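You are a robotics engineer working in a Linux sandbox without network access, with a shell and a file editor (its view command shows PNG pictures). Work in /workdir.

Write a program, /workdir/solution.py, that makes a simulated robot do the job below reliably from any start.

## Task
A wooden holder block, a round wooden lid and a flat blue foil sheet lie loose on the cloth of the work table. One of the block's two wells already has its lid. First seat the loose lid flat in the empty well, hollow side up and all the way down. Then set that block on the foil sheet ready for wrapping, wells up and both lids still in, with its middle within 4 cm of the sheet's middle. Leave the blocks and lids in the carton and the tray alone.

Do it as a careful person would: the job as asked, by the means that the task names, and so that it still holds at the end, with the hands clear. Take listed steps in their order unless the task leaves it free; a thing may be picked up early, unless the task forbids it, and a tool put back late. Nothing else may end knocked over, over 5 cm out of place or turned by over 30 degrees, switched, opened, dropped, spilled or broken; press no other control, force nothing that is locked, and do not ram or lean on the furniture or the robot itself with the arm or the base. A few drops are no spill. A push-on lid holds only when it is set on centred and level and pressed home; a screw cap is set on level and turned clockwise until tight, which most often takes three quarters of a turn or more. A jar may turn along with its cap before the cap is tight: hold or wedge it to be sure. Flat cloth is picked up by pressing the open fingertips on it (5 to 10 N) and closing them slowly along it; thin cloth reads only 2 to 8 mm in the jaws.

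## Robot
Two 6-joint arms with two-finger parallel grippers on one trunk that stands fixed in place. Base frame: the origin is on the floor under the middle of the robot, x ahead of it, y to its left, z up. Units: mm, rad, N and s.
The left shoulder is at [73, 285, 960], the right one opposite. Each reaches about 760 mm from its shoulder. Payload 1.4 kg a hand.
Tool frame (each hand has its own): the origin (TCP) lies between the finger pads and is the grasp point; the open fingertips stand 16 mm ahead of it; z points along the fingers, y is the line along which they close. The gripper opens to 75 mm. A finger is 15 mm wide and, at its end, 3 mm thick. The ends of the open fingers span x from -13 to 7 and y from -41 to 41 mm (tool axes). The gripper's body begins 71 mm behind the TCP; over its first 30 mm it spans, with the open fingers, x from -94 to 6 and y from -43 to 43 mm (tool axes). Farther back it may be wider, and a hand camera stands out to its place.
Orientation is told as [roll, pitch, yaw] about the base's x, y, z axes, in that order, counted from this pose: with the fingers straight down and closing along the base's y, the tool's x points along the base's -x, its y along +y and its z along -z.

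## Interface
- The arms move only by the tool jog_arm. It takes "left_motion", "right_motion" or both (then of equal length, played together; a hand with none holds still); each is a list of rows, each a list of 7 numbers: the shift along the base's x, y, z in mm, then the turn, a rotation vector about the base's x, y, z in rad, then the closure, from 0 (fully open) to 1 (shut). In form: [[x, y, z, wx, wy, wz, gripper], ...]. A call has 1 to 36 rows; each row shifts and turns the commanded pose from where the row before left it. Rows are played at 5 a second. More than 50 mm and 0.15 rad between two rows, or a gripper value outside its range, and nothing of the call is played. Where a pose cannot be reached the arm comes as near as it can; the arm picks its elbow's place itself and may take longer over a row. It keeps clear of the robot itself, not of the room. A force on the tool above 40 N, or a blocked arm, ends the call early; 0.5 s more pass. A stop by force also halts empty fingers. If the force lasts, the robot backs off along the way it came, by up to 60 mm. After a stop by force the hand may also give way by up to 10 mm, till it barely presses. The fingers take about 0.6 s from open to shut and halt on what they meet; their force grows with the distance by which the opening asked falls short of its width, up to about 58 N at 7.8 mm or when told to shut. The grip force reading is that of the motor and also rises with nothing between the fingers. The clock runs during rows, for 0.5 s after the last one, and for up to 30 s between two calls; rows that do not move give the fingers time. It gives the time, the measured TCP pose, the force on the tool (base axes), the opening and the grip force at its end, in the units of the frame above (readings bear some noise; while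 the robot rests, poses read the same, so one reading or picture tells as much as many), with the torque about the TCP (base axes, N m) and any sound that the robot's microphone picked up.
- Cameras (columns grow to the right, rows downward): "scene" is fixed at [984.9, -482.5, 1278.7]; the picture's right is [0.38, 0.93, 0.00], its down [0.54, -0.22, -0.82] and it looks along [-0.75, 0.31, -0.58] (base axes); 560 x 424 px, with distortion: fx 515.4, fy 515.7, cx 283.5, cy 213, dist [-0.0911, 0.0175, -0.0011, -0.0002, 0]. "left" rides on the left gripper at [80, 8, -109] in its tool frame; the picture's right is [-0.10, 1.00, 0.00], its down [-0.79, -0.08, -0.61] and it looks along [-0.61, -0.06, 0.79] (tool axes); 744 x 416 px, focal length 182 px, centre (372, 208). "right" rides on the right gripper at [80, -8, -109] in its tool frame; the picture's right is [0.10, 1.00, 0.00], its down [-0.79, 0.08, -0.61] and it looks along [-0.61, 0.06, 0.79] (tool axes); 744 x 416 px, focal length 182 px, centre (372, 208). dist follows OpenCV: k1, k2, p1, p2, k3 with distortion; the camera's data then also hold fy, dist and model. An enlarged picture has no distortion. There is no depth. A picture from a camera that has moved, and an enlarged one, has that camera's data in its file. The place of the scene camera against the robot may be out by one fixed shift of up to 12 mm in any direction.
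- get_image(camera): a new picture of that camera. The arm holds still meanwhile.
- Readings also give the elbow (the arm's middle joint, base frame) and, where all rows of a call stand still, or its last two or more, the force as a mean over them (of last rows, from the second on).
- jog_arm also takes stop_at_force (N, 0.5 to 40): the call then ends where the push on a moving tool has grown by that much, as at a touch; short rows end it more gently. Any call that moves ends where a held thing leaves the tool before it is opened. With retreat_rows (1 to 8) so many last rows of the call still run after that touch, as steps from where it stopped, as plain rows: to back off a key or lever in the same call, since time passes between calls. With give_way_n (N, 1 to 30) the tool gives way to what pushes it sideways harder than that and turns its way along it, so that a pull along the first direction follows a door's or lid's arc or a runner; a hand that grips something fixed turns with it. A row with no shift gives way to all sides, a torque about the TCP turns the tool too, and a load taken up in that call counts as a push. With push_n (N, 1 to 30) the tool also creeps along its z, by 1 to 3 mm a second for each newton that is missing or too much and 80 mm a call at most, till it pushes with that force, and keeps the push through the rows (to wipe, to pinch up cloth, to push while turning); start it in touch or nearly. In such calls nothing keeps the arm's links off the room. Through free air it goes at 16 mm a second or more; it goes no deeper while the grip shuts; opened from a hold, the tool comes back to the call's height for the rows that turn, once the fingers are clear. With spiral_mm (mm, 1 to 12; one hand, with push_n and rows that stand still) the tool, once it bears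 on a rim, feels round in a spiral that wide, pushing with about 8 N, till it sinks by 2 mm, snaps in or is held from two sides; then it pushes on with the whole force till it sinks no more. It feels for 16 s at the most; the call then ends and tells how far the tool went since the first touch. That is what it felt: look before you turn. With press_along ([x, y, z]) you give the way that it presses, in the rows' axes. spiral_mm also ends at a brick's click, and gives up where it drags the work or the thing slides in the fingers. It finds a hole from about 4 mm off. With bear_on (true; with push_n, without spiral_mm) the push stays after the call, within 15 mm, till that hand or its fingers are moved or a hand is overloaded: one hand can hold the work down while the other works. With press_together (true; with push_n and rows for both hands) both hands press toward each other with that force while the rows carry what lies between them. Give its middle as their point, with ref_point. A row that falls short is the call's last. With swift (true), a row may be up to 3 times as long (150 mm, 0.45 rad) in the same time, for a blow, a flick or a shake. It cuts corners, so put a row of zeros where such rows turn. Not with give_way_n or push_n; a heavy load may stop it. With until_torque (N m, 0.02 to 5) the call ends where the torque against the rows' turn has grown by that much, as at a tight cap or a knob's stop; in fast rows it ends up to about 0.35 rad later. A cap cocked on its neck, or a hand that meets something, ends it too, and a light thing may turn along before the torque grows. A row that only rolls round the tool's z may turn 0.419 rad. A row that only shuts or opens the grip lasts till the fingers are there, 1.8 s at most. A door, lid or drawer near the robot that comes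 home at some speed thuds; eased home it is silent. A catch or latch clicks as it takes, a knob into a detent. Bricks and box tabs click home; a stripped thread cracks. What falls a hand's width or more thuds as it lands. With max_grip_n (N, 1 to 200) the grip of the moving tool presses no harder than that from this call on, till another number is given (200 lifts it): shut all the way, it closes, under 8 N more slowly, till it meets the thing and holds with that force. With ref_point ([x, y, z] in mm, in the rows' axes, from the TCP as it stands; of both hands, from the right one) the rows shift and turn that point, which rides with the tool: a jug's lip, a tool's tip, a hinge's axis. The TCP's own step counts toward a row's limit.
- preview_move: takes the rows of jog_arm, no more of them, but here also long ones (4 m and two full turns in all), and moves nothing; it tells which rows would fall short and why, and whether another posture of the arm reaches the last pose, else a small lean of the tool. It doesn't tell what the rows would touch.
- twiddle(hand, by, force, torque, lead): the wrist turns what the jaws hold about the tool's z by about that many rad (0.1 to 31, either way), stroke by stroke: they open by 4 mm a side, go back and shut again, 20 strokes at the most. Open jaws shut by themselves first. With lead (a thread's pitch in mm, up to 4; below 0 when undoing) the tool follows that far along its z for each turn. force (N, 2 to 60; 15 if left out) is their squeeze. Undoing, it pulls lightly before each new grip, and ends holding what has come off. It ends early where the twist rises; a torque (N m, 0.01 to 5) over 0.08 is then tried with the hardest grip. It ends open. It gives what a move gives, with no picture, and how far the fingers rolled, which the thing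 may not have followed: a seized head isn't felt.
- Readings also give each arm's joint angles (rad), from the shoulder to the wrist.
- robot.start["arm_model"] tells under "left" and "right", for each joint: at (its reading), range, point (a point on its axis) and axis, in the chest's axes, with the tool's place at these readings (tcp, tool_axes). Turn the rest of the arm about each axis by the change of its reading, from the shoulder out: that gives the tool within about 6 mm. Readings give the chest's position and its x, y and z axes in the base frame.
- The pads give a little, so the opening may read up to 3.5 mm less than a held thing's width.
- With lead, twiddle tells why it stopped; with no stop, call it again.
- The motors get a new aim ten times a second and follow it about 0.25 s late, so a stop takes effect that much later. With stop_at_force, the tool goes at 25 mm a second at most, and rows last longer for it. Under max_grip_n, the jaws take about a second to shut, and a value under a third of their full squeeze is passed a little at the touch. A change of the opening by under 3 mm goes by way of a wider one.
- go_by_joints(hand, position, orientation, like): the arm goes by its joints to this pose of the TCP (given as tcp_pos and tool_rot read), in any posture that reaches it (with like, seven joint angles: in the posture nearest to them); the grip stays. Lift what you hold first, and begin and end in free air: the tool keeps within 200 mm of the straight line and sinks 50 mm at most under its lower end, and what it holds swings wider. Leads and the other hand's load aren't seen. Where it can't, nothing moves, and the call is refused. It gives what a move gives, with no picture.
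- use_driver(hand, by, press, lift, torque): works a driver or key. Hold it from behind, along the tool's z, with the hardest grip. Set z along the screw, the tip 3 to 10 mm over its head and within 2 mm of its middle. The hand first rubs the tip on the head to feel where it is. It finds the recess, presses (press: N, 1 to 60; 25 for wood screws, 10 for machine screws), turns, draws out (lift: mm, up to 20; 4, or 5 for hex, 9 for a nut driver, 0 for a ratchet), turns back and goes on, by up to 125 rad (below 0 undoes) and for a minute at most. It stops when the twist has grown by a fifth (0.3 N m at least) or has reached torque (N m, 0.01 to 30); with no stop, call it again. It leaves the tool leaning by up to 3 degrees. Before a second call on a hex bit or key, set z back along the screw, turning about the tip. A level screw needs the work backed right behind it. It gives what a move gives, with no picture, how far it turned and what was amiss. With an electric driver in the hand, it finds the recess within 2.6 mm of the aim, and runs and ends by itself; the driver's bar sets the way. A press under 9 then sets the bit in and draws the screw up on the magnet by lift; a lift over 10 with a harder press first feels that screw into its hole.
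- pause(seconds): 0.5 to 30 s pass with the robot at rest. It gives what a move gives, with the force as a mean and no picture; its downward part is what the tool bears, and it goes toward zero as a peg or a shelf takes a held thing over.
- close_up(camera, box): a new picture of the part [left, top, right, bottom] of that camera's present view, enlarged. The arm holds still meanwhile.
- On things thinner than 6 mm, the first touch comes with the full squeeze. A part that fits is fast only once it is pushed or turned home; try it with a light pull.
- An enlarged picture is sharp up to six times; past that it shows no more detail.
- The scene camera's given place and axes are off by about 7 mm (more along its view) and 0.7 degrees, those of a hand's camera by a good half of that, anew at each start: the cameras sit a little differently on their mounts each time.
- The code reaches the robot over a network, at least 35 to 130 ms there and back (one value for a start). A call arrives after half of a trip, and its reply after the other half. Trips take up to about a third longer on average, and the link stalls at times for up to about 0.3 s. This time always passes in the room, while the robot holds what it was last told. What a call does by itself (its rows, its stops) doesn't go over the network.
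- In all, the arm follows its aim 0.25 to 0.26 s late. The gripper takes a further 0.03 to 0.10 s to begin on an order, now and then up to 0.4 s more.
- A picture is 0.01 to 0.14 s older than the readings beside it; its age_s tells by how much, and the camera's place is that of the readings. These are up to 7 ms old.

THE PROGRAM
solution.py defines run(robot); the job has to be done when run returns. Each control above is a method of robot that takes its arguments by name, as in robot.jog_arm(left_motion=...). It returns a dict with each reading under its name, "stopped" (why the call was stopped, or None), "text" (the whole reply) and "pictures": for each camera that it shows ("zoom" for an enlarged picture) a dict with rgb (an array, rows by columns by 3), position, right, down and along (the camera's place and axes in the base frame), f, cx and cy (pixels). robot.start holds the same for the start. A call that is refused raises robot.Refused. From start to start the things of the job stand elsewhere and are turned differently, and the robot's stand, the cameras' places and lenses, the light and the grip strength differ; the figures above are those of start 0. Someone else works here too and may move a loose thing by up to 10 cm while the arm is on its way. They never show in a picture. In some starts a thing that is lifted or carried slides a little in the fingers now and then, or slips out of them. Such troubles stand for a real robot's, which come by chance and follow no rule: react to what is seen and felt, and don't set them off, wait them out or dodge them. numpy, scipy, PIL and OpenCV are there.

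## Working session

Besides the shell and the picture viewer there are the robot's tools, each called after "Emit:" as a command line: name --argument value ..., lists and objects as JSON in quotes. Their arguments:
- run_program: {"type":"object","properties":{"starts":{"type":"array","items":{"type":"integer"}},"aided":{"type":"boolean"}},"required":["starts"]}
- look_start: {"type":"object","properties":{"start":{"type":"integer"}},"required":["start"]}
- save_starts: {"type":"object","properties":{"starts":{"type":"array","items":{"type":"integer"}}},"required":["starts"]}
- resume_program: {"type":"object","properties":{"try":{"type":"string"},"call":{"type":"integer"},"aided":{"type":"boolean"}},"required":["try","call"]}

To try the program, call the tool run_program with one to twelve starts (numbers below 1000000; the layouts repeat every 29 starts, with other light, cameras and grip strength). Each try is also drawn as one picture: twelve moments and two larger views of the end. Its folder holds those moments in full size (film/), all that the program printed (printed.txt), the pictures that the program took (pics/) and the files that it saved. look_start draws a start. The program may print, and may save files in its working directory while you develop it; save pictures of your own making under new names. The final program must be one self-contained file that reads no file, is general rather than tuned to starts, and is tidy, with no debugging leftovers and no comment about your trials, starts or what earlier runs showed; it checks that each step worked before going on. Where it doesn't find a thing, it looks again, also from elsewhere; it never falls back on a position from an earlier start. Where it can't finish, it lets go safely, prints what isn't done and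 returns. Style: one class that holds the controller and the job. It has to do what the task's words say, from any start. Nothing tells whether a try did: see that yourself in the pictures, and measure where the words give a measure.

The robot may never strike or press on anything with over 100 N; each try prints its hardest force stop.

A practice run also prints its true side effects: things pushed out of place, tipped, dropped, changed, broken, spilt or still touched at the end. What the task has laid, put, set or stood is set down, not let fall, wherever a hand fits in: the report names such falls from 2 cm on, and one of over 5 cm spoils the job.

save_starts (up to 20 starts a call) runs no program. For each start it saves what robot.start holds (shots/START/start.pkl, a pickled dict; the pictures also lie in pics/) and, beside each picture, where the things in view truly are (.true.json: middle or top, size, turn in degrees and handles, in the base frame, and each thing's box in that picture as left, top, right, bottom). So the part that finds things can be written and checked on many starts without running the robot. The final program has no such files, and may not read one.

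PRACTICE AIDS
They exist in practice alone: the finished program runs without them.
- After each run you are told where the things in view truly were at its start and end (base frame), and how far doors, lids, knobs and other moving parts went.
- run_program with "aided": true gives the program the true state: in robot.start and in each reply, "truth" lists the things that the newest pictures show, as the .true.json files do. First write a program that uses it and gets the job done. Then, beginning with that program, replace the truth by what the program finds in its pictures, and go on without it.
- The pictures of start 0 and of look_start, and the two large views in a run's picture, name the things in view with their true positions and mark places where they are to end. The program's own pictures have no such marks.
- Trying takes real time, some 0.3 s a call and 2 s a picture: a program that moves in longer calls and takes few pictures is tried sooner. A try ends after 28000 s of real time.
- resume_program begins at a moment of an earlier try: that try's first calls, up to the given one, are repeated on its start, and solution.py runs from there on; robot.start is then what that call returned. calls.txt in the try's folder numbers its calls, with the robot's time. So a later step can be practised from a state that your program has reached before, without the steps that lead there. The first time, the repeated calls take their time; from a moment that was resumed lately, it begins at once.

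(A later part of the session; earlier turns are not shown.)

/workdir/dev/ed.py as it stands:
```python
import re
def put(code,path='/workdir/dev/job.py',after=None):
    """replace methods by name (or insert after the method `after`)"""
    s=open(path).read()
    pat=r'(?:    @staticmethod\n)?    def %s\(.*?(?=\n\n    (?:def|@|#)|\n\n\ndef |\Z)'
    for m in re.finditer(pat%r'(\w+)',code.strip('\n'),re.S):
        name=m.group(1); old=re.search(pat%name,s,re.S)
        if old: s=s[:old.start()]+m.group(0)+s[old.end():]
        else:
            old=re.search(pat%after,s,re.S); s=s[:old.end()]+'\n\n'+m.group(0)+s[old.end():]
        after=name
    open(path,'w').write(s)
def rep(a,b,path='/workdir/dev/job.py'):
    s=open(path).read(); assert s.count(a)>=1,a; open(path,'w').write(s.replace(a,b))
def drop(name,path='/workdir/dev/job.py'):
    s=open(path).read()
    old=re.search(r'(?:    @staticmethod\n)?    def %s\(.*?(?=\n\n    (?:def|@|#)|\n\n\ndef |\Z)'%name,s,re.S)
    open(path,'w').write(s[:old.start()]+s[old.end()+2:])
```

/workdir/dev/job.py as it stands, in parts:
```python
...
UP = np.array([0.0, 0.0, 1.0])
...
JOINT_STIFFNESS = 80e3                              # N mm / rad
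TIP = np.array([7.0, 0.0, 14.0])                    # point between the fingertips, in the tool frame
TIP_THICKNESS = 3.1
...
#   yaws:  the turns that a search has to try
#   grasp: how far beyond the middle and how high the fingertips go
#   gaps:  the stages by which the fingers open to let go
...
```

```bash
        for _ in range(4 if self.load else 1):
            tip, rot = self.tip(), self.pose()[1]
            rise = self.table_z + height - self.lowest_z()
            if rise < 3:
                return
            rot = self.first_in_reach(tip + UP * rise, self.leans(tip, rot), spares=(8, 0))
            self.move(tip + UP * rise, rot, TIP, step=12 if self.load else 20)

    def park(self):
        """Take the hand clear of the work, in front of its shoulder."""
        self.rise_to(100)
        self.move(np.array([290.0, 1.1 * self.shoulder()[1], TABLE_Z + 240]), attitude(0, 0))

    def approach(self, thing, spot, rot, tolerance):
        """Look and correct till the fingertips, or the load, are at the offset `spot` from a thing.

        `tolerance` gives the miss that is allowed sideways and in height. Returns the thing as last seen.
        """
        for count in range(14):
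            thing = self.track(thing)
            point = self.load.pos if self.load else TIP
            pos, facing = self.pose()
            miss = thing.pos + spot - pos - facing @ point
            D.log("  miss", miss @ turn(UP * self.bearing(pos)), "%.2f" % thing.score)  #D
            if (np.array([np.hypot(*miss[:2]), abs(miss[2])]) < np.multiply(tolerance, 1 + count / 12)).all():
                return thing
            short = 0.3 * max(0.0, -miss[2] - 6)
            fine = np.linalg.norm(miss) < 8 and np.linalg.norm(turn_between(facing, rot)) < 0.07
            self.move(thing.pos + spot + UP * short, rot, point, step=8 if fine else 15, fine=fine)
        raise RuntimeError(f"the hand does not settle at the {thing.shape.name}")

    def creep(self, pos, rot, point):
        """Go a short way slowly, correcting by the motors' readings."""
        for _ in range(4):
            self.move(pos, rot, point, step=3, fine=True)
            at, facing = self.pose()
            if np.linalg.norm(pos - at - facing @ point) < 1.3:
                return

    # ------------------------------------------------------------------ holding

    @staticmethod
    def grasp_spot(rot, shape):
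        """Offset of the fingertips from a thing that they grasp in this orientation."""
        beyond, height = shape.grasp
        return beyond * np.cross(UP, rot[:, 1]) + height * UP

    def load_pose(self):
        pos, rot = self.pose()
        return Record(shape=self.load.shape, pos=pos + rot @ self.load.pos, rot=rot @ self.load.rot, seen_by=None)

    def note_load(self, thing):
        pos, rot = self.pose()
        self.load = Record(shape=thing.shape, pos=(thing.pos - pos) @ rot, rot=rot.T @ thing.rot)

    def lowest_z(self):
        if not self.load:
            return self.tip()[2]
        load = self.load_pose()
        return load.pos[2] + (load.shape.body @ load.rot[2]).min()

    def jaws_empty(self):
        return self.width() < 1

    def holding_with(self, axis, rot):
        """The tool orientation nearest to `rot` in which the load's upright axis points along `axis`."""
        return turn(np.cross(rot @ self.load.rot[:, 2], axis / np.linalg.norm(axis))) @ rot

    def check_load(self):
        """Make sure that the load is still held well, and measure how it sits in the fingers."""
        load = self.load_pose()
        if self.jaws_empty():
            raise RuntimeError(f"the {load.shape.name} is not in the fingers")
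        view = self.look(load.pos + UP * load.shape.height / 2, load.shape.radius + 12)
        seen = self.refit(view, load)
        D.overlay(self, view, [seen], "load %.2f" % seen.score)  #D
        shift = np.linalg.norm(seen.pos - load.pos)
        if seen.score < (0.35 if shift < 2 else 0.55):
            raise RuntimeError(f"the {load.shape.name} sits badly in the fingers")
        self.note_load(seen)
        D.log("  load", self.load.pos, np.degrees(seen.rot[:2, 2]), "%.2f" % seen.score, self.width())  #D
        if shift > 8 or seen.rot[:, 2] @ load.rot[:, 2] < np.cos(0.2):
            raise RuntimeError(f"the {load.shape.name} has slid in the fingers")

    def take(self, thing):
        self.grip(0, max_grip_n=GRIP_FORCE)
        self.note_load(thing)
        self.taken_from = thing.pos, self.pose()[1]
        self.check_load()
        self.taken_from = self.load_pose().pos, self.pose()[1]
        D.log("taken", self.tip() - self.load_pose().pos, D.tt(self))  #D

    def set_down(self, place):
        """Lower the load in small steps to the level that it was taken from, without pressing it down."""
        level = self.taken_from[0][2]
        z = self.load_pose().pos[2] + min(0.0, level + 7 - self.lowest_z())
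        self.move(np.r_[place[:2], z], self.pose()[1], self.load.pos, step=4)
        expected = height = self.lowest_z() - level
        while 1.6 < height < expected + 10:
            drop = np.clip(height - 1.6, 1.2, 4)
            self.steer(self.hand.aim[0] - UP * drop, self.hand.aim[1], step=4)
            expected, height = expected - drop, self.lowest_z() - level
            D.log("  down %.1f %.1f" % (height, expected), self.load_pose().pos, self.reading[self.hand.name + "_force"], D.tt(self))  #D

    def release(self):
        """Take the strain out of the arm, then open the fingers just enough to free the load."""
        self.move(*self.pose(), fine=True)
        width = self.width()
        for gap in self.load.shape.gaps:
            self.grip(min(FULLY_OPEN, width + gap))
            D.log("  open", self.reading["time"], self.pose()[0], D.tt(self))  #D
        self.load = None

    def free_hand(self):
        """Set down what the fingers may still hold, a lid where it came from, then rise and open them."""
        if self.load:
            self.grip(0)
        if self.load and not self.jaws_empty():
            if self.load.shape is LID:
                self.rise_to(BLOCK_HEIGHT + 10)
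                pos, rot = self.taken_from
                self.move(pos + UP * (BLOCK_HEIGHT + 10), rot, self.load.pos, step=20)
            self.set_down(self.load_pose().pos)
            self.release()
        self.load = None
        self.rise_to(80)
        self.grip(FULLY_OPEN)

    # ------------------------------------------------------------------ seating the lid

    def inspect_block(self):
        """Look at the block from above and return, for each well, the lid in it or None."""
        seen = self.block or self.search(BLOCK)
        if not self.hand.calibrated:
            self.calibrate(seen.pos)
        self.hover(seen.pos, 85)
        self.level_by(self.track(seen, 45))
        self.table_z = self.block.pos[2]
        if seen.seen_by == "scene" and np.linalg.norm(self.block.pos - seen.pos) < 45:
            self.scene.pos = self.scene.pos + self.block.pos - seen.pos     # make the two cameras agree
        view = self.look(self.block.pos + UP * 22, 42)
        self.block = self.locate(view, self.block, 15)
        if not self.block:
            raise RuntimeError("the block is no longer where it was seen")
        D.log("block", self.block.pos, np.degrees(self.block.rot[:2, 2]), "%.2f" % self.block.score, "seen", seen.pos, D.tt(self))  #D
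        D.keep(self, view)  #D
        return [self.lid_in_well(view, well) for well in WELLS]

    def clearance(self, points):
        """Least distance of these points from the block; below zero inside it."""
        beyond = np.abs((points - self.block.pos) @ self.block.rot) - BLOCK.body.max(0)
        return (np.linalg.norm(np.maximum(beyond, 0), axis=1) + np.minimum(beyond.max(1), 0)).min()

    def plan_lid_grasp(self, lid, well):
        """An orientation that reaches both lid and well and keeps fingers, camera and its sight off the block."""
        hooking = [attitude(self.bearing(well), tilt - HOOK_TILT) for tilt in TILTS]
        least_tilt = max(tilt_of(self.first_in_reach(well + UP * 7, hooking)) + HOOK_TILT,
                         tilt_of(self.easy_attitude(lid.pos + UP * 7)))
        fingers = [(x, y, 16 - back) for back in (0, 12, 24, 36) for y in (-32, -19, 19, 32)
                   for x in np.linspace(7, -13 - 0.6 * back, 3)]
        camera = self.hand.camera_pos + 22 * (np.indices((3, 3, 3)).reshape(3, -1).T - 1)
        options = []
        for tilt in TILTS[TILTS > least_tilt - 0.01]:
            for swing in np.linspace(-1.5, 1.5, 13):
                rot = attitude(self.bearing(lid.pos) + swing, tilt)
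                pos = lid.pos + self.grasp_spot(rot, LID) - rot @ TIP
                sight = np.linspace(lid.pos + circle(17, 8)[::6], pos + rot @ self.hand.camera_pos, 15).reshape(-1, 3)
                crowding = max(0, 5 - self.clearance(pos + np.vstack([fingers, camera]) @ rot.T))
                crowding += 0.5 * max(0, 3 - self.clearance(sight))
                options.append((tilt + 0.3 * abs(swing) + 0.2 * crowding, rot))
        options.sort(key=lambda option: option[0])
        return self.first_in_reach(lid.pos + UP * 7, [rot for _, rot in options[:50]])

    def pick_up_lid(self, lid, well):
        self.move(np.r_[lid.pos[:2], self.table_z + 80], self.plan_lid_grasp(lid, well), TIP)
        lid = self.track(lid, 45)
        D.log("hollow %.2f" % lid.rim_score)  #D
        if lid.rim_score < 0.3:
            raise RuntimeError("the lid does not lie hollow side up")
        rot = self.plan_lid_grasp(lid, well)
        D.log("plan tilt %.2f swing %.2f" % (np.arccos(-rot[2, 2]), np.arctan2(-rot[0, 1], rot[1, 1]) - self.bearing(lid.pos)))  #D
        self.grip(2 * LID.radius + 14)
        lid = self.approach(lid, self.grasp_spot(rot, LID), rot, (2.0, 0.8))
        self.take(lid)
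        self.rise_to(max(lid.pos[2] - self.table_z, BLOCK_HEIGHT) + 10)
        self.check_load()

    def insert_lid(self, well):
        """Dip the lid's far edge into the well, slide it against the wall there, and let go once the lid is in."""
        spot, ahead = well - self.block.pos, self.outward(well)
        rot = attitude(self.bearing(well), tilt_of(self.pose()[1]))
        self.move(well + UP * 11, self.holding_with(UP + HOOK_TILT * ahead, rot), self.load.pos, step=20)
        if D.JAM and D.JAM.pop():  #D
            off = D.offset(self); self.approach(self.block, spot + off, self.holding_with(UP, rot), (1.0, 1.2)); self.release(); D.log("dropped", off, D.tt(self)); return  #D
        for _ in range(6):
            self.check_load()
            rot = self.holding_with(UP + HOOK_TILT * ahead, rot)
            well = spot + self.approach(self.block, spot - 2.5 * ahead + 4.5 * UP, rot, (1.5, 1.5)).pos
            self.creep(well - 2.5 * ahead + 0.7 * UP, rot, self.load.pos)
            for height, press in ((-0.5, 0.1), (-4, 0.7)):
                D.log("  hook", (self.load_pose().pos - well) @ turn(UP * self.bearing(well)), D.tt(self))  #D
                self.move(well + 2 * ahead + height * UP, rot, self.load.pos, step=3, fine=True, press=press)
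            well = spot + self.track(self.block).pos
            D.log(" in", (self.load_pose().pos - well) @ turn(UP * self.bearing(well)), np.degrees(self.block.rot[:2, 2]), D.tt(self))  #D
            if self.load_pose().pos[2] < well[2] - 2.5:
                self.release()
                D.log("released", D.tt(self))  #D
                return
            self.rise_to(BLOCK_HEIGHT + 8)
        raise RuntimeError("the lid does not enter the well")

    def press_lid(self, lid):
        """Ease a cocked lid into its well with the shut fingertips on its high side."""
        slope = lid.rot[:, 2] * [1, 1, 0]
        spot = lid.pos + lid.rot @ (UP * LID.height - 15 * slope / max(np.linalg.norm(slope), 0.2)) - self.block.pos
        rot = self.easy_attitude(self.block.pos + spot)
        self.grip(0, max_grip_n=10)
        target = spot + self.approach(self.block, spot + UP * 10, rot, (1.2, 2.0)).pos
        press = 0.1
        for _ in range(20):
            z = self.tip()[2]
            if z < self.table_z + BLOCK_HEIGHT or press > 10:
                return
            self.move(np.r_[target[:2], z - 3], rot, TIP, step=3, press=press)
            press = press + 1.5 if self.tip()[2] > z - 1 else 0.1
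            D.log("  press", press, self.pose()[0] + self.pose()[1] @ TIP - self.block.pos - spot, self.reading["right_force"], D.tt(self))  #D

    # ------------------------------------------------------------------ moving the block

    def pick_up_block(self, foil):
        """Pinch the wall between the wells, which keeps the fingers away from the foil, and lift the block."""
        bearing = self.bearing(self.block.pos)
        yaw = bearing + (np.arctan2(self.block.rot[1, 0], self.block.rot[0, 0]) - bearing) % np.pi - np.pi / 2
        farthest = max(self.block.pos, foil, key=lambda place: np.linalg.norm(place - self.shoulder()))
        rot = self.first_in_reach(farthest + UP * 50, [attitude(yaw, tilt - 0.05) for tilt in TILTS], spares=(25, 5))
        spot = self.grasp_spot(rot, BLOCK)
        D.log("pinch tilt %.2f" % np.arccos(-rot[2, 2]))  #D
        self.move(self.block.pos + spot + UP * 40, rot, TIP)
        self.grip(13)
        self.approach(self.block, spot + UP * 8, rot, (1.5, 2.0))
        self.take(self.approach(self.block, spot, rot, (2.0, 0.7)))
        D.log("pinched", self.tip() - self.load_pose().pos, D.tt(self))  #D
        if self.tip()[2] > self.load_pose().pos[2] + BLOCK_HEIGHT - 2.3:
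            raise RuntimeError("the fingers hold too little of the block")
        self.block = None
        self.rise_to(CARRY_HEIGHT)

    def place_block(self, foil):
        """Carry the block over the foil's middle, make sure that the foil is still there, and set it down."""
        for _ in range(3):
            self.check_load()
            self.rise_to(CARRY_HEIGHT)
            goal, rot = np.r_[foil[:2], self.table_z + CARRY_HEIGHT], self.pose()[1]
            rot = self.first_in_reach(goal, self.leans(goal, self.holding_with(UP, rot)), self.load.pos, spares=(8, 0))
            self.move(goal, rot, self.load.pos, step=20)
            D.log("over", self.load_pose().pos, D.tt(self))  #D
            seen = self.find_foil()
            if seen is None or np.linalg.norm(seen - foil) < 12:
                break
            foil = seen
        self.check_load()
        self.set_down(goal)
        self.block = self.load_pose()
        self.release()
        D.log("set", D.tt(self))  #D

    # ------------------------------------------------------------------ the job

    def next_step(self):
        """See how far the job has got and take the step that is missing."""
        lids = self.inspect_block()
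        open_wells = [well * self.block.rot[:, 0] for well, lid in zip(WELLS, lids) if not (lid and lid.seated)]
        self.lid_seated = not open_wells
        if open_wells:
            self.open_well = max(open_wells, key=lambda offset: offset @ self.open_well)
            well = self.block.pos + self.open_well + UP * BLOCK_HEIGHT
            lid = max((lid for lid in lids if lid and not lid.seated), key=lambda lid: lid.score, default=None)
            if lid and (lid.slope > 0 or lid.pos[2] < well[2] - 1):
                self.press_lid(lid)
            else:
                self.pick_up_lid(lid or self.search(LID), well)
                self.insert_lid(well)
            return
        foil = self.find_foil()
        if foil is None:
            raise RuntimeError("the foil sheet is not to be seen")
        self.done = np.linalg.norm(foil - self.block.pos) < FOIL_TOLERANCE
        if not self.done:
            self.pick_up_block(foil)
            self.place_block(foil)

    def attempt(self, *steps, times=1):
        """Take these steps in order; after a setback, note it and begin again, up to `times` in all."""
        for _ in range(times):
            try:
                for step in steps:
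                    step()
                return
            except (RuntimeError, ValueError, self.robot.Refused) as setback:
                print("Setback:", setback)
                D.log(D.tt(self))  #D
                self.setbacks.append(str(setback))

    def run(self):
        self.hand = self.hands["left"]
        self.attempt(self.park, times=3)
        self.hand = self.hands["right"]
        D.scenario(self, globals())  #D
        for _ in range(ROUNDS):
            self.attempt(self.free_hand, self.next_step)
            if self.done or any(self.setbacks.count(setback) > PATIENCE for setback in self.setbacks):
                break
        D.again(self, globals())  #D
        self.attempt(self.free_hand, self.park, times=3)
        if self.done:
            print("Done: both lids are seated and the block stands in the middle of the foil sheet.")
        elif self.lid_seated:
            print("Not done: the lid is seated, but the block is not set on the foil sheet.")
        else:
            print("Not done: the lid is not seated, and the block is not ready on the foil sheet.")


def run(robot):
    D.begin(robot)  #D
    Job(robot).run()
    D.end(robot)  #D
E
sed -i 's/let_go/free_hand/g' dev/dbg.py
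grep -v '#D$' dev/job.py > solution.py; python3 -c "import ast,sys; ast.parse(open('solution.py').read())"; awk 'length>120{print FILENAME": "FNR": "length}' solution.py; python3 -m pyflakes solution.py 2>&1 | head; wc solution.py; grep -n "D\.\|dbg" solution.py | grep -v "LID\.\|LEAD" | head
python3 - <<'E'
import sys; sys.path.insert(0,'/workdir')
import solution as S, numpy as np
r=S.attitude(0,0.4); print(r[:,2], S.Job.grasp_spot(r,S.LID), r@S.TIP)
E
```

```text
python3.13: No module named pyflakes
  957  5799 49891 solution.py
[ 0.38941834  0.         -0.92106099] [-5.  0.  7.] [ -0.99557017   0.         -15.62078231]
```

```bash
cd /workdir && PYTHONPATH=dev python3 - <<'E'
from ed import *
rep("#   grasp: how far beyond the middle and how high the fingertips go","#   grasp: how far short of the middle and how high the fingertips go")
rep('''        beyond, height = shape.grasp
        return beyond * np.cross(UP, rot[:, 1]) + height * UP''','''        short, height = shape.grasp
        return short * np.cross(UP, rot[:, 1]) + height * UP''')
rep("# point between the fingertips, in the tool frame","# between the fingertips, on the camera's side (tool frame)")
E
grep -v '#D$' dev/job.py > solution.py; awk 'length>120{print FILENAME": "FNR": "length}' solution.py; md5sum solution.py
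```

```text
307c0b261edbd54760b9d22e72ecd85f  solution.py
```

Emit:
run_program --starts '[1015,1016,1017,1018,1019,1020,1021,1022,1023,1024]'

```text
start 1015: the program ran to its end; ended at 112 s after 131 calls; force stops 0; side effects: none; picture: runs/047_start1015/film.png
truly, at the start (base frame, mm): round wooden lid middle [518.0, -120.0, 725.0], turned -68.0 degrees; block top [565.0, -229.0, 735.0], turned -90.0 degrees; wooden holder block middle [565.0, -250.0, 736.0], turned -90.0 degrees; foil wrapping sheet middle [515.0, -440.0, 721.0], its own corners [[430.0, -355.0, 720.0], [441.0, -531.0, 722.0], [599.0, -525.0, 720.0], [590.0, -346.0, 720.0]], 100% lying open; round wooden lid middle [565.0, -272.0, 740.0], turned -90.0 degrees; foil wrapping sheet middle [510.0, 700.0, 721.0], its own corners [[438.0, 795.0, 721.0], [424.0, 616.0, 720.0], [584.0, 605.0, 720.0], [595.0, 783.0, 721.0]], 100% lying open; square unfinished wooden box middle [828.0, 408.0, 806.0], turned -90.0 degrees
truly, at the end (base frame, mm): round wooden lid middle [520.0, -412.0, 741.0], turned -75.0 degrees; block top [520.0, -412.0, 735.0], turned -90.0 degrees; wooden holder block middle [520.0, -433.0, 737.0], turned -90.0 degrees; foil wrapping sheet middle [515.0, -440.0, 721.0], its own corners [[430.0, -355.0, 720.0], [441.0, -532.0, 721.0], [600.0, -525.0, 720.0], [590.0, -346.0, 720.0]], 100% lying open; round wooden lid middle [520.0, -454.0, 741.0], turned -90.0 degrees
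truly, parts that move: tape roll turns from 0 (shut) to 360 (open) degrees: 0 at the start, 0 to 0 on the way, 0 at the end; gift box lid turns from 0 (shut) to 100 (open) degrees: -0 at the start, -0 to -0 on the way, -0 at the end; near storage box clip turns from 0 (shut) to 70 (open) degrees: 0 at the start, 0 to 0 on the way, 0 at the end
Setback: stopped in row 9 (right hand): the held thing left the tool; the commanded pose is now the measured one
Setback: stopped in row 9 (right hand): the held thing left the tool; the commanded pose is now the measured one
Done: both lids are seated and the block stands in the middle of the foil sheet.

start 1016: the program ran to its end; ended at 83 s after 86 calls; force stops 0; side effects: none; picture: runs/047_start1016/film.png
truly, at the start (base frame, mm): round wooden lid middle [444.0, -108.0, 725.0], turned 3.0 degrees; block top [515.0, -229.0, 735.0], turned -90.0 degrees; wooden holder block middle [515.0, -250.0, 736.0], turned -90.0 degrees; foil wrapping sheet middle [465.0, -440.0, 721.0], its own corners [[380.0, -355.0, 720.0], [391.0, -531.0, 722.0], [549.0, -525.0, 720.0], [540.0, -346.0, 720.0]], 100% lying open; round wooden lid middle [515.0, -272.0, 740.0], turned -90.0 degrees; tape strip middle [636.0, -535.0, 786.0], turned -91.0 degrees; tape strip middle [635.0, -586.0, 786.0], turned -91.0 degrees
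truly, at the end (base frame, mm): round wooden lid middle [476.0, -416.0, 741.0], turned -15.0 degrees; block top [475.0, -416.0, 735.0], turned -92.0 degrees; wooden holder block middle [475.0, -438.0, 737.0], turned -92.0 degrees; foil wrapping sheet middle [465.0, -440.0, 721.0], its own corners [[380.0, -355.0, 720.0], [391.0, -532.0, 721.0], [550.0, -525.0, 720.0], [540.0, -346.0, 720.0]], 100% lying open; round wooden lid middle [473.0, -459.0, 741.0], turned -92.0 degrees; tape strip middle [636.0, -535.0, 786.0], turned -91.0 degrees
truly, parts that move: tape roll turns from 0 (shut) to 360 (open) degrees: 0 at the start, 0 to 0 on the way, 0 at the end; gift box lid turns from 0 (shut) to 100 (open) degrees: -0 at the start, -0 to -0 on the way, -0 at the end; near storage box clip turns from 0 (shut) to 70 (open) degrees: 0 at the start, 0 to 0 on the way, 0 at the end
Done: both lids are seated and the block stands in the middle of the foil sheet.

start 1017: the program ran to its end; ended at 72 s after 82 calls; force stops 0; side effects: none; picture: runs/047_start1017/film.png
truly, at the start (base frame, mm): round wooden lid middle [427.0, -228.0, 725.0], turned 175.0 degrees; block top [515.0, -229.0, 735.0], turned -90.0 degrees; wooden holder block middle [515.0, -250.0, 736.0], turned -90.0 degrees; foil wrapping sheet middle [465.0, -440.0, 721.0], its own corners [[380.0, -355.0, 720.0], [391.0, -531.0, 722.0], [549.0, -525.0, 720.0], [540.0, -346.0, 720.0]], 100% lying open; round wooden lid middle [515.0, -272.0, 740.0], turned -90.0 degrees
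truly, at the end (base frame, mm): round wooden lid middle [462.0, -415.0, 741.0], turned 170.0 degrees; block top [463.0, -414.0, 735.0], turned -92.0 degrees; wooden holder block middle [462.0, -435.0, 737.0], turned -92.0 degrees; foil wrapping sheet middle [465.0, -440.0, 721.0], its own corners [[380.0, -355.0, 720.0], [390.0, -532.0, 722.0], [550.0, -525.0, 720.0], [540.0, -346.0, 720.0]], 100% lying open; round wooden lid middle [461.0, -457.0, 741.0], turned -92.0 degrees; tape strip middle [636.0, -535.0, 786.0], turned -91.0 degrees
truly, parts that move: tape roll turns from 0 (shut) to 360 (open) degrees: 0 at the start, 0 to 0 on the way, 0 at the end; gift box lid turns from 0 (shut) to 100 (open) degrees: -0 at the start, -0 to -0 on the way, -0 at the end
Done: both lids are seated and the block stands in the middle of the foil sheet.

start 1018: the program ran to its end; ended at 74 s after 81 calls; force stops 0; side effects: none; picture: runs/047_start1018/film.png
truly, at the start (base frame, mm): round wooden lid middle [548.0, -64.0, 725.0], turned -22.0 degrees; block top [515.0, -229.0, 735.0], turned -90.0 degrees; wooden holder block middle [515.0, -250.0, 736.0], turned -90.0 degrees; foil wrapping sheet middle [465.0, -440.0, 721.0], its own corners [[380.0, -355.0, 720.0], [391.0, -531.0, 722.0], [549.0, -525.0, 720.0], [540.0, -346.0, 720.0]], 100% lying open; round wooden lid middle [515.0, -272.0, 740.0], turned -90.0 degrees; long unfinished wooden box middle [695.0, 450.0, 749.0], turned -90.0 degrees; wooden holder block middle [685.0, 225.0, 741.0], turned -82.0 degrees; foil wrapping sheet middle [460.0, 700.0, 721.0], its own corners [[388.0, 795.0, 721.0], [375.0, 616.0, 720.0], [534.0, 605.0, 720.0], [545.0, 783.0, 721.0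]], 100% lying open; square unfinished wooden box middle [778.0, 408.0, 806.0], turned -90.0 degrees; low unfinished wooden box middle [774.0, 508.0, 806.0], turned -90.0 degrees; square unfinished wooden box middle [778.0, 408.0, 751.0], turned -90.0 degrees; low unfinished wooden box middle [774.0, 508.0, 751.0], turned -90.0 degrees; tape strip middle [636.0, -535.0, 786.0], turned -91.0 degrees
truly, at the end (base frame, mm): round wooden lid middle [464.0, -421.0, 741.0], turned -38.0 degrees; block top [463.0, -421.0, 735.0], turned -92.0 degrees; wooden holder block middle [462.0, -443.0, 737.0], turned -92.0 degrees; foil wrapping sheet middle [465.0, -440.0, 721.0], its own corners [[381.0, -355.0, 720.0], [390.0, -532.0, 721.0], [549.0, -526.0, 720.0], [540.0, -347.0, 720.0]], 100% lying open; round wooden lid middle [461.0, -464.0, 741.0], turned -92.0 degrees; tape strip middle [636.0, -535.0, 786.0], turned -91.0 degrees
truly, parts that move: tape roll turns from 0 (shut) to 360 (open) degrees: 0 at the start, 0 to 0 on the way, 0 at the end; gift box lid turns from 0 (shut) to 100 (open) degrees: -0 at the start, -0 to -0 on the way, -0 at the end; near storage box clip turns from 0 (shut) to 70 (open) degrees: 0 at the start, 0 to 0 on the way, 0 at the end
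Done: both lids are seated and the block stands in the middle of the foil sheet.

start 1019: the program ran to its end; ended at 85 s after 88 calls; force stops 0; side effects: none; picture: runs/047_start1019/film.png
truly, at the start (base frame, mm): round wooden lid middle [587.0, -125.0, 725.0], turned -35.0 degrees; block top [565.0, -229.0, 735.0], turned -90.0 degrees; wooden holder block middle [565.0, -250.0, 736.0], turned -90.0 degrees; foil wrapping sheet middle [515.0, -440.0, 721.0], its own corners [[430.0, -355.0, 720.0], [441.0, -531.0, 722.0], [599.0, -525.0, 720.0], [590.0, -346.0, 720.0]], 100% lying open; round wooden lid middle [565.0, -272.0, 740.0], turned -90.0 degrees
truly, at the end (base frame, mm): round wooden lid middle [521.0, -417.0, 741.0], turned -43.0 degrees; block top [521.0, -417.0, 735.0], turned -91.0 degrees; wooden holder block middle [521.0, -438.0, 737.0], turned -91.0 degrees; foil wrapping sheet middle [515.0, -440.0, 721.0], its own corners [[430.0, -355.0, 720.0], [441.0, -532.0, 721.0], [600.0, -525.0, 720.0], [590.0, -346.0, 720.0]], 100% lying open; round wooden lid middle [520.0, -460.0, 741.0], turned -91.0 degrees
truly, parts that move: tape roll turns from 0 (shut) to 360 (open) degrees: 0 at the start, 0 to 0 on the way, 0 at the end; gift box lid turns from 0 (shut) to 100 (open) degrees: -0 at the start, -0 to -0 on the way, -0 at the end; near storage box clip turns from 0 (shut) to 70 (open) degrees: 0 at the start, 0 to 0 on the way, 0 at the end
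Done: both lids are seated and the block stands in the middle of the foil sheet.

start 1020: the program ran to its end; ended at 83 s after 83 calls; force stops 0; side effects: none; picture: runs/047_start1020/film.png
truly, at the start (base frame, mm): round wooden lid middle [448.0, -63.0, 725.0], turned -159.0 degrees; block top [515.0, -279.0, 735.0], turned -90.0 degrees; wooden holder block middle [515.0, -300.0, 736.0], turned -90.0 degrees; foil wrapping sheet middle [465.0, -490.0, 721.0], its own corners [[380.0, -405.0, 720.0], [391.0, -581.0, 722.0], [549.0, -575.0, 720.0], [540.0, -396.0, 720.0]], 100% lying open; round wooden lid middle [515.0, -322.0, 740.0], turned -90.0 degrees; long unfinished wooden box middle [695.0, 400.0, 749.0], turned -90.0 degrees; foil wrapping sheet middle [460.0, 650.0, 721.0], its own corners [[388.0, 745.0, 721.0], [375.0, 566.0, 720.0], [534.0, 555.0, 720.0], [545.0, 733.0, 721.0]], 100% lying open; tape strip middle [636.0, -585.0, 786.0], turned -91.0 degrees; wooden holder block middle [685.0, 175.0, 741.0], turned -82.0 degrees; square unfinished wooden box middle [778.0, 358.0, 806.0], turned -90.0 degrees; tape strip middle [635.0, -636.0, 786.0], turned -91.0 degrees; low unfinished wooden box middle [774.0, 458.0, 806.0], turned -90.0 degrees; square unfinished wooden box middle [778.0, 358.0, 751.0], turned -90.0 degrees; low unfinished wooden box middle [774.0, 458.0, 751.0], turned -90.0 degrees; wooden holder block middle [783.0, 261.0, 741.0], turned -178.0 degrees; wooden holder block middle [774.0, 215.0, 741.0], turned -179.0 degrees
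truly, at the end (base frame, mm): round wooden lid middle [467.0, -470.0, 741.0], turned 171.0 degrees; block top [466.0, -470.0, 735.0], turned -90.0 degrees; wooden holder block middle [466.0, -492.0, 737.0], turned -90.0 degrees; foil wrapping sheet middle [465.0, -490.0, 721.0], its own corners [[380.0, -405.0, 720.0], [391.0, -582.0, 721.0], [550.0, -575.0, 720.0], [540.0, -396.0, 720.0]], 100% lying open; round wooden lid middle [466.0, -513.0, 741.0], turned -90.0 degrees; foil wrapping sheet middle [460.0, 650.0, 721.0], its own corners [[388.0, 745.0, 721.0], [375.0, 566.0, 720.0], [534.0, 555.0, 720.0], [545.0, 733.0, 721.0]], 100% lying open
truly, parts that move: tape roll turns from 0 (shut) to 360 (open) degrees: 0 at the start, 0 to 0 on the way, 0 at the end; gift box lid turns from 0 (shut) to 100 (open) degrees: -0 at the start, -0 to -0 on the way, -0 at the end; near storage box clip turns from 0 (shut) to 70 (open) degrees: 0 at the start, 0 to 0 on the way, 0 at the end
Done: both lids are seated and the block stands in the middle of the foil sheet.

start 1021: the program ran to its end; ended at 103 s after 106 calls; force stops 0; side effects: none; picture: runs/047_start1021/film.png
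truly, at the start (base frame, mm): round wooden lid middle [525.0, -44.0, 725.0], turned -20.0 degrees; block top [565.0, -279.0, 735.0], turned -90.0 degrees; wooden holder block middle [565.0, -300.0, 736.0], turned -90.0 degrees; foil wrapping sheet middle [515.0, -490.0, 721.0], its own corners [[430.0, -405.0, 720.0], [441.0, -581.0, 722.0], [599.0, -575.0, 720.0], [590.0, -396.0, 720.0]], 100% lying open; round wooden lid middle [565.0, -322.0, 740.0], turned -90.0 degrees; foil wrapping sheet middle [510.0, 650.0, 721.0], its own corners [[438.0, 745.0, 721.0], [425.0, 566.0, 720.0], [584.0, 555.0, 720.0], [595.0, 733.0, 721.0]], 100% lying open; tape strip middle [686.0, -585.0, 786.0], turned -91.0 degrees; square unfinished wooden box middle [828.0, 358.0, 806.0], turned -90.0 degrees; low unfinished wooden box middle [824.0, 458.0, 806.0], turned -90.0 degrees; tape strip middle [685.0, -636.0, 786.0], turned -91.0 degrees
truly, at the end (base frame, mm): round wooden lid middle [518.0, -467.0, 741.0], turned -50.0 degrees; block top [517.0, -467.0, 735.0], turned -92.0 degrees; wooden holder block middle [516.0, -488.0, 737.0], turned -92.0 degrees; foil wrapping sheet middle [516.0, -490.0, 721.0], its own corners [[430.0, -406.0, 720.0], [442.0, -583.0, 721.0], [601.0, -574.0, 720.0], [590.0, -396.0, 720.0]], 100% lying open; round wooden lid middle [515.0, -510.0, 741.0], turned -92.0 degrees
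truly, parts that move: tape roll turns from 0 (shut) to 360 (open) degrees: 0 at the start, 0 to 0 on the way, 0 at the end; gift box lid turns from 0 (shut) to 100 (open) degrees: -0 at the start, -0 to -0 on the way, -0 at the end; near storage box clip turns from 0 (shut) to 70 (open) degrees: 0 at the start, 0 to 0 on the way, 0 at the end
Done: both lids are seated and the block stands in the middle of the foil sheet.

start 1022: the program ran to its end; ended at 84 s after 84 calls; force stops 0; side effects: none; picture: runs/047_start1022/film.png
truly, at the start (base frame, mm): round wooden lid middle [384.0, -189.0, 725.0], turned 140.0 degrees; block top [465.0, -179.0, 735.0], turned -90.0 degrees; wooden holder block middle [465.0, -200.0, 736.0], turned -90.0 degrees; foil wrapping sheet middle [415.0, -390.0, 721.0], its own corners [[330.0, -305.0, 720.0], [341.0, -481.0, 722.0], [499.0, -475.0, 720.0], [490.0, -296.0, 720.0]], 100% lying open; round wooden lid middle [465.0, -222.0, 740.0], turned -90.0 degrees; tape strip middle [586.0, -485.0, 786.0], turned -91.0 degrees; tape strip middle [586.0, -536.0, 786.0], turned -91.0 degrees; tape roll middle [660.0, -511.0, 782.0], turned to 0.0 degrees (shut 0.0, open 360.0); tape dispenser middle [666.0, -512.0, 756.0], turned -91.0 degrees
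truly, at the end (base frame, mm): round wooden lid middle [417.0, -367.0, 741.0], turned 140.0 degrees; block top [416.0, -367.0, 735.0], turned -91.0 degrees; wooden holder block middle [416.0, -389.0, 737.0], turned -91.0 degrees; foil wrapping sheet middle [415.0, -390.0, 721.0], its own corners [[330.0, -305.0, 720.0], [341.0, -482.0, 721.0], [500.0, -475.0, 720.0], [490.0, -296.0, 720.0]], 100% lying open; round wooden lid middle [415.0, -410.0, 741.0], turned -90.0 degrees; tape strip middle [586.0, -485.0, 786.0], turned -91.0 degrees; tape strip middle [586.0, -536.0, 786.0], turned -91.0 degrees; tape roll middle [660.0, -511.0, 782.0], turned to 0.0 degrees (shut 0.0, open 360.0)
truly, parts that move: tape roll turns from 0 (shut) to 360 (open) degrees: 0 at the start, 0 to 0 on the way, 0 at the end; gift box lid turns from 0 (shut) to 100 (open) degrees: -0 at the start, -0 to -0 on the way, -0 at the end; near storage box clip turns from 0 (shut) to 70 (open) degrees: 0 at the start, 0 to 0 on the way, 0 at the end
Done: both lids are seated and the block stands in the middle of the foil sheet.

start 1023: the program ran to its end; ended at 94 s after 113 calls; force stops 0; side effects: none; picture: runs/047_start1023/film.png
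truly, at the start (base frame, mm): round wooden lid middle [498.0, 25.0, 725.0], turned 145.0 degrees; block top [565.0, -179.0, 735.0], turned -90.0 degrees; wooden holder block middle [565.0, -200.0, 736.0], turned -90.0 degrees; foil wrapping sheet middle [515.0, -390.0, 721.0], its own corners [[430.0, -305.0, 720.0], [441.0, -481.0, 722.0], [599.0, -475.0, 720.0], [590.0, -296.0, 720.0]], 100% lying open; round wooden lid middle [565.0, -222.0, 740.0], turned -90.0 degrees; foil wrapping sheet middle [510.0, 750.0, 721.0], its own corners [[438.0, 845.0, 721.0], [425.0, 666.0, 720.0], [584.0, 655.0, 720.0], [595.0, 833.0, 721.0]], 100% lying open; long unfinished wooden box middle [745.0, 500.0, 749.0], turned -90.0 degrees; wooden holder block middle [735.0, 275.0, 741.0], turned -82.0 degrees
truly, at the end (base frame, mm): round wooden lid middle [517.0, -358.0, 741.0], turned 142.0 degrees; block top [517.0, -358.0, 735.0], turned -90.0 degrees; wooden holder block middle [517.0, -379.0, 737.0], turned -90.0 degrees; foil wrapping sheet middle [515.0, -390.0, 721.0], its own corners [[430.0, -305.0, 720.0], [441.0, -482.0, 721.0], [600.0, -475.0, 720.0], [590.0, -296.0, 720.0]], 100% lying open; round wooden lid middle [517.0, -401.0, 741.0], turned -90.0 degrees
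truly, parts that move: tape roll turns from 0 (shut) to 360 (open) degrees: 0 at the start, 0 to 0 on the way, 0 at the end; gift box lid turns from 0 (shut) to 100 (open) degrees: -0 at the start, -0 to -0 on the way, -0 at the end; near storage box clip turns from 0 (shut) to 70 (open) degrees: 0 at the start, 0 to 0 on the way, 0 at the end
Setback: the lid is no longer where it was seen
Done: both lids are seated and the block stands in the middle of the foil sheet.

start 1024: the program ran to its end; ended at 75 s after 79 calls; force stops 0; side effects: none; picture: runs/047_start1024/film.png
truly, at the start (base frame, mm): round wooden lid middle [438.0, -213.0, 725.0], turned 82.0 degrees; block top [515.0, -229.0, 735.0], turned -90.0 degrees; wooden holder block middle [515.0, -250.0, 736.0], turned -90.0 degrees; foil wrapping sheet middle [465.0, -440.0, 721.0], its own corners [[380.0, -355.0, 720.0], [391.0, -531.0, 722.0], [549.0, -525.0, 720.0], [540.0, -346.0, 720.0]], 100% lying open; round wooden lid middle [515.0, -272.0, 740.0], turned -90.0 degrees; tape strip middle [636.0, -535.0, 786.0], turned -91.0 degrees
truly, at the end (base frame, mm): round wooden lid middle [465.0, -417.0, 741.0], turned 79.0 degrees; block top [464.0, -416.0, 735.0], turned -92.0 degrees; wooden holder block middle [464.0, -438.0, 737.0], turned -92.0 degrees; foil wrapping sheet middle [465.0, -440.0, 721.0], its own corners [[380.0, -355.0, 720.0], [391.0, -532.0, 721.0], [550.0, -525.0, 720.0], [540.0, -346.0, 720.0]], 100% lying open; round wooden lid middle [463.0, -459.0, 741.0], turned -92.0 degrees; tape strip middle [636.0, -535.0, 786.0], turned -91.0 degrees
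truly, parts that move: tape roll turns from 0 (shut) to 360 (open) degrees: 0 at the start, 0 to 0 on the way, 0 at the end; gift box lid turns from 0 (shut) to 100 (open) degrees: -0 at the start, -0 to -0 on the way, -0 at the end; near storage box clip turns from 0 (shut) to 70 (open) degrees: 0 at the start, 0 to 0 on the way, 0 at the end
Done: both lids are seated and the block stands in the middle of the foil sheet.
```

View /workdir/runs/047_start1015/film.png

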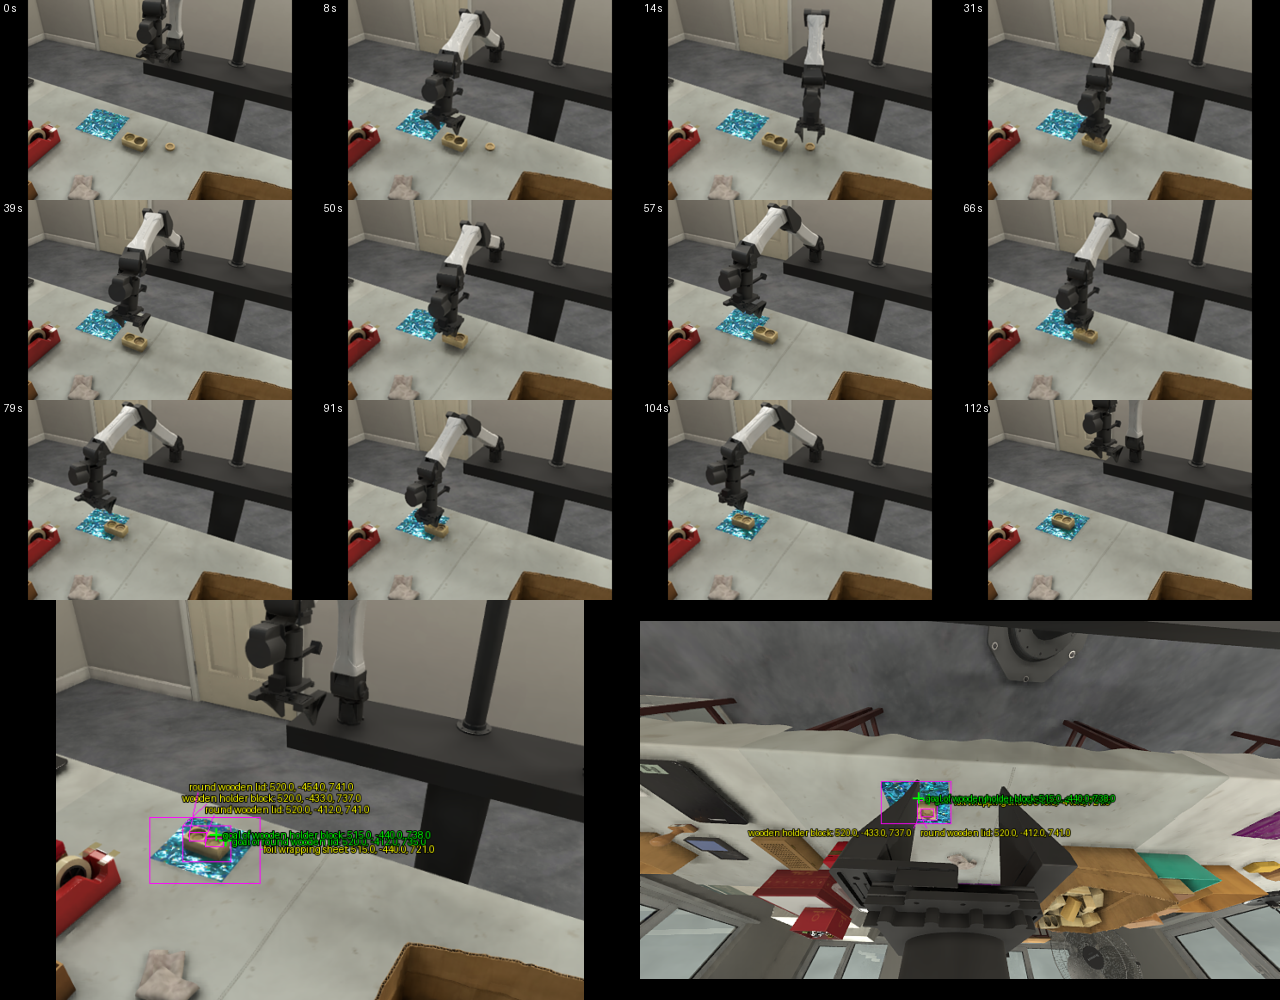

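```bash
cd /workdir && ls runs/047_start1015 runs/047_start1015/pics | head -100 | tr '\n' ' '; cat dev/tile.py; cut -c1-160 runs/047_start1015/calls.txt | sed -n 45,100p
```

```text
runs/047_start1015: calls.txt film film.png pics printed.txt solution.py  runs/047_start1015/pics: 000_left.json 000_left.png 000_right.json 000_right.png 000_scene.json 000_scene.png 003_scene.json 003_scene.png 004_zoom.json 004_zoom.png 006_zoom.json 006_zoom.png 009_zoom.json 009_zoom.png 010_zoom.json 010_zoom.png 011_scene.json 011_scene.png 012_zoom.json 012_zoom.png 014_zoom.json 014_zoom.png 016_zoom.json 016_zoom.png 019_zoom.json 019_zoom.png 021_zoom.json 021_zoom.png 023_zoom.json 023_zoom.png 025_zoom.json 025_zoom.png 028_zoom.json 028_zoom.png 030_zoom.json 030_zoom.png 032_zoom.json 032_zoom.png 033_zoom.json 033_zoom.png 036_zoom.json 036_zoom.png 042_zoom.json 042_zoom.png 050_zoom.json 050_zoom.png 051_zoom.json 051_zoom.png 052_right.json 052_right.png 053_scene.json 053_scene.png 056_zoom.json 056_zoom.png 059_zoom.json 059_zoom.png 061_zoom.json 061_zoom.png 062_zoom.json 062_zoom.png 064_zoom.json 064_zoom.png 066_zoom.json 066_zoom.png 070_zoom.json 070_zoom.png 076_scene.json 076_scene.png 077_zoom.json 077_zoom.png 079_zoom.json 079_zoom.png 080_zoom.json 080_zoom.png 081_right.json 081_right.png 082_scene.json 082_scene.png 085_zoom.json 085_zoom.png 088_zoom.json 088_zoom.png 090_zoom.json 090_zoom.png 091_zoom.json 091_zoom.png 093_zoom.json 093_zoom.png 095_zoom.json 095_zoom.png 097_zoom.json import sys,cv2,numpy as np
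out=sys.argv[1]; n=int(sys.argv[2]); ims=[cv2.imread(f) for f in sys.argv[3:]]
h=max(i.shape[0] for i in ims); w=max(i.shape[1] for i in ims)
ims=[cv2.copyMakeBorder(i,0,h-i.shape[0],0,w-i.shape[1],0) for i in ims]
while len(ims)%n: ims.append(np.zeros_like(ims[0]))
cv2.imwrite(out,np.vstack([np.hstack(ims[i:i+n]) for i in range(0,len(ims),n)]))
45 38.1 s close_up
46 38.6 s get_image
47 38.6 s get_image
48 40.1 s jog_arm
49 43.0 s jog_arm
50 43.1 s close_up
51 44.5 s jog_arm
52 44.5 s close_up
53 45.5 s jog_arm
54 45.5 s close_up
55 45.6 s close_up
56 46.6 s jog_arm
57 46.6 s close_up
58 48.4 s jog_arm
59 48.5 s close_up
60 49.9 s jog_arm
61 50.8 s jog_arm
62 50.9 s close_up
63 53.2 s jog_arm
64 54.0 s jog_arm
65 55.6 s jog_arm
66 56.9 s jog_arm
67 57.0 s get_image
68 57.6 s close_up
69 59.2 s jog_arm
70 59.3 s close_up
71 59.4 s close_up
72 59.8 s get_image
73 59.9 s get_image
74 61.0 s jog_arm
75 64.8 s jog_arm
76 64.8 s close_up
77 66.2 s jog_arm
78 66.3 s close_up
79 67.3 s jog_arm
80 67.3 s close_up
81 67.4 s close_up
82 68.4 s jog_arm
83 68.4 s close_up
84 69.4 s jog_arm
85 69.5 s close_up
86 71.0 s jog_arm
87 71.0 s close_up
88 72.6 s jog_arm
89 72.7 s close_up
90 75.0 s jog_arm
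91 75.7 s jog_arm
92 77.3 s jog_arm
93 78.6 s jog_arm
94 78.7 s get_image
95 79.4 s close_up
96 81.0 s jog_arm
97 81.0 s close_up
98 81.1 s close_up
99 81.6 s get_image
100 83.0 s jog_arm
```

```bash
cd /workdir && cat > dev/lastz.py <<'E'
import sys,glob,cv2,numpy as np
ims=[]
for d in sorted(glob.glob(f'/workdir/runs/{sys.argv[1]}_start*')):
    im=cv2.imread(sorted(glob.glob(d+'/pics/*_zoom.png'))[-1]); im=cv2.resize(im,(372,208),interpolation=cv2.INTER_AREA)
    cv2.putText(im,d.split('start')[-1],(4,16),0,.55,(0,0,255),2); ims.append(im)
while len(ims)%4: ims.append(np.zeros_like(ims[0]))
cv2.imwrite('/workdir/dev/m.png',np.vstack([np.hstack(ims[i:i+4]) for i in range(0,len(ims),4)]))
E
python3 dev/lastz.py 047
```

```text
(no output)
```

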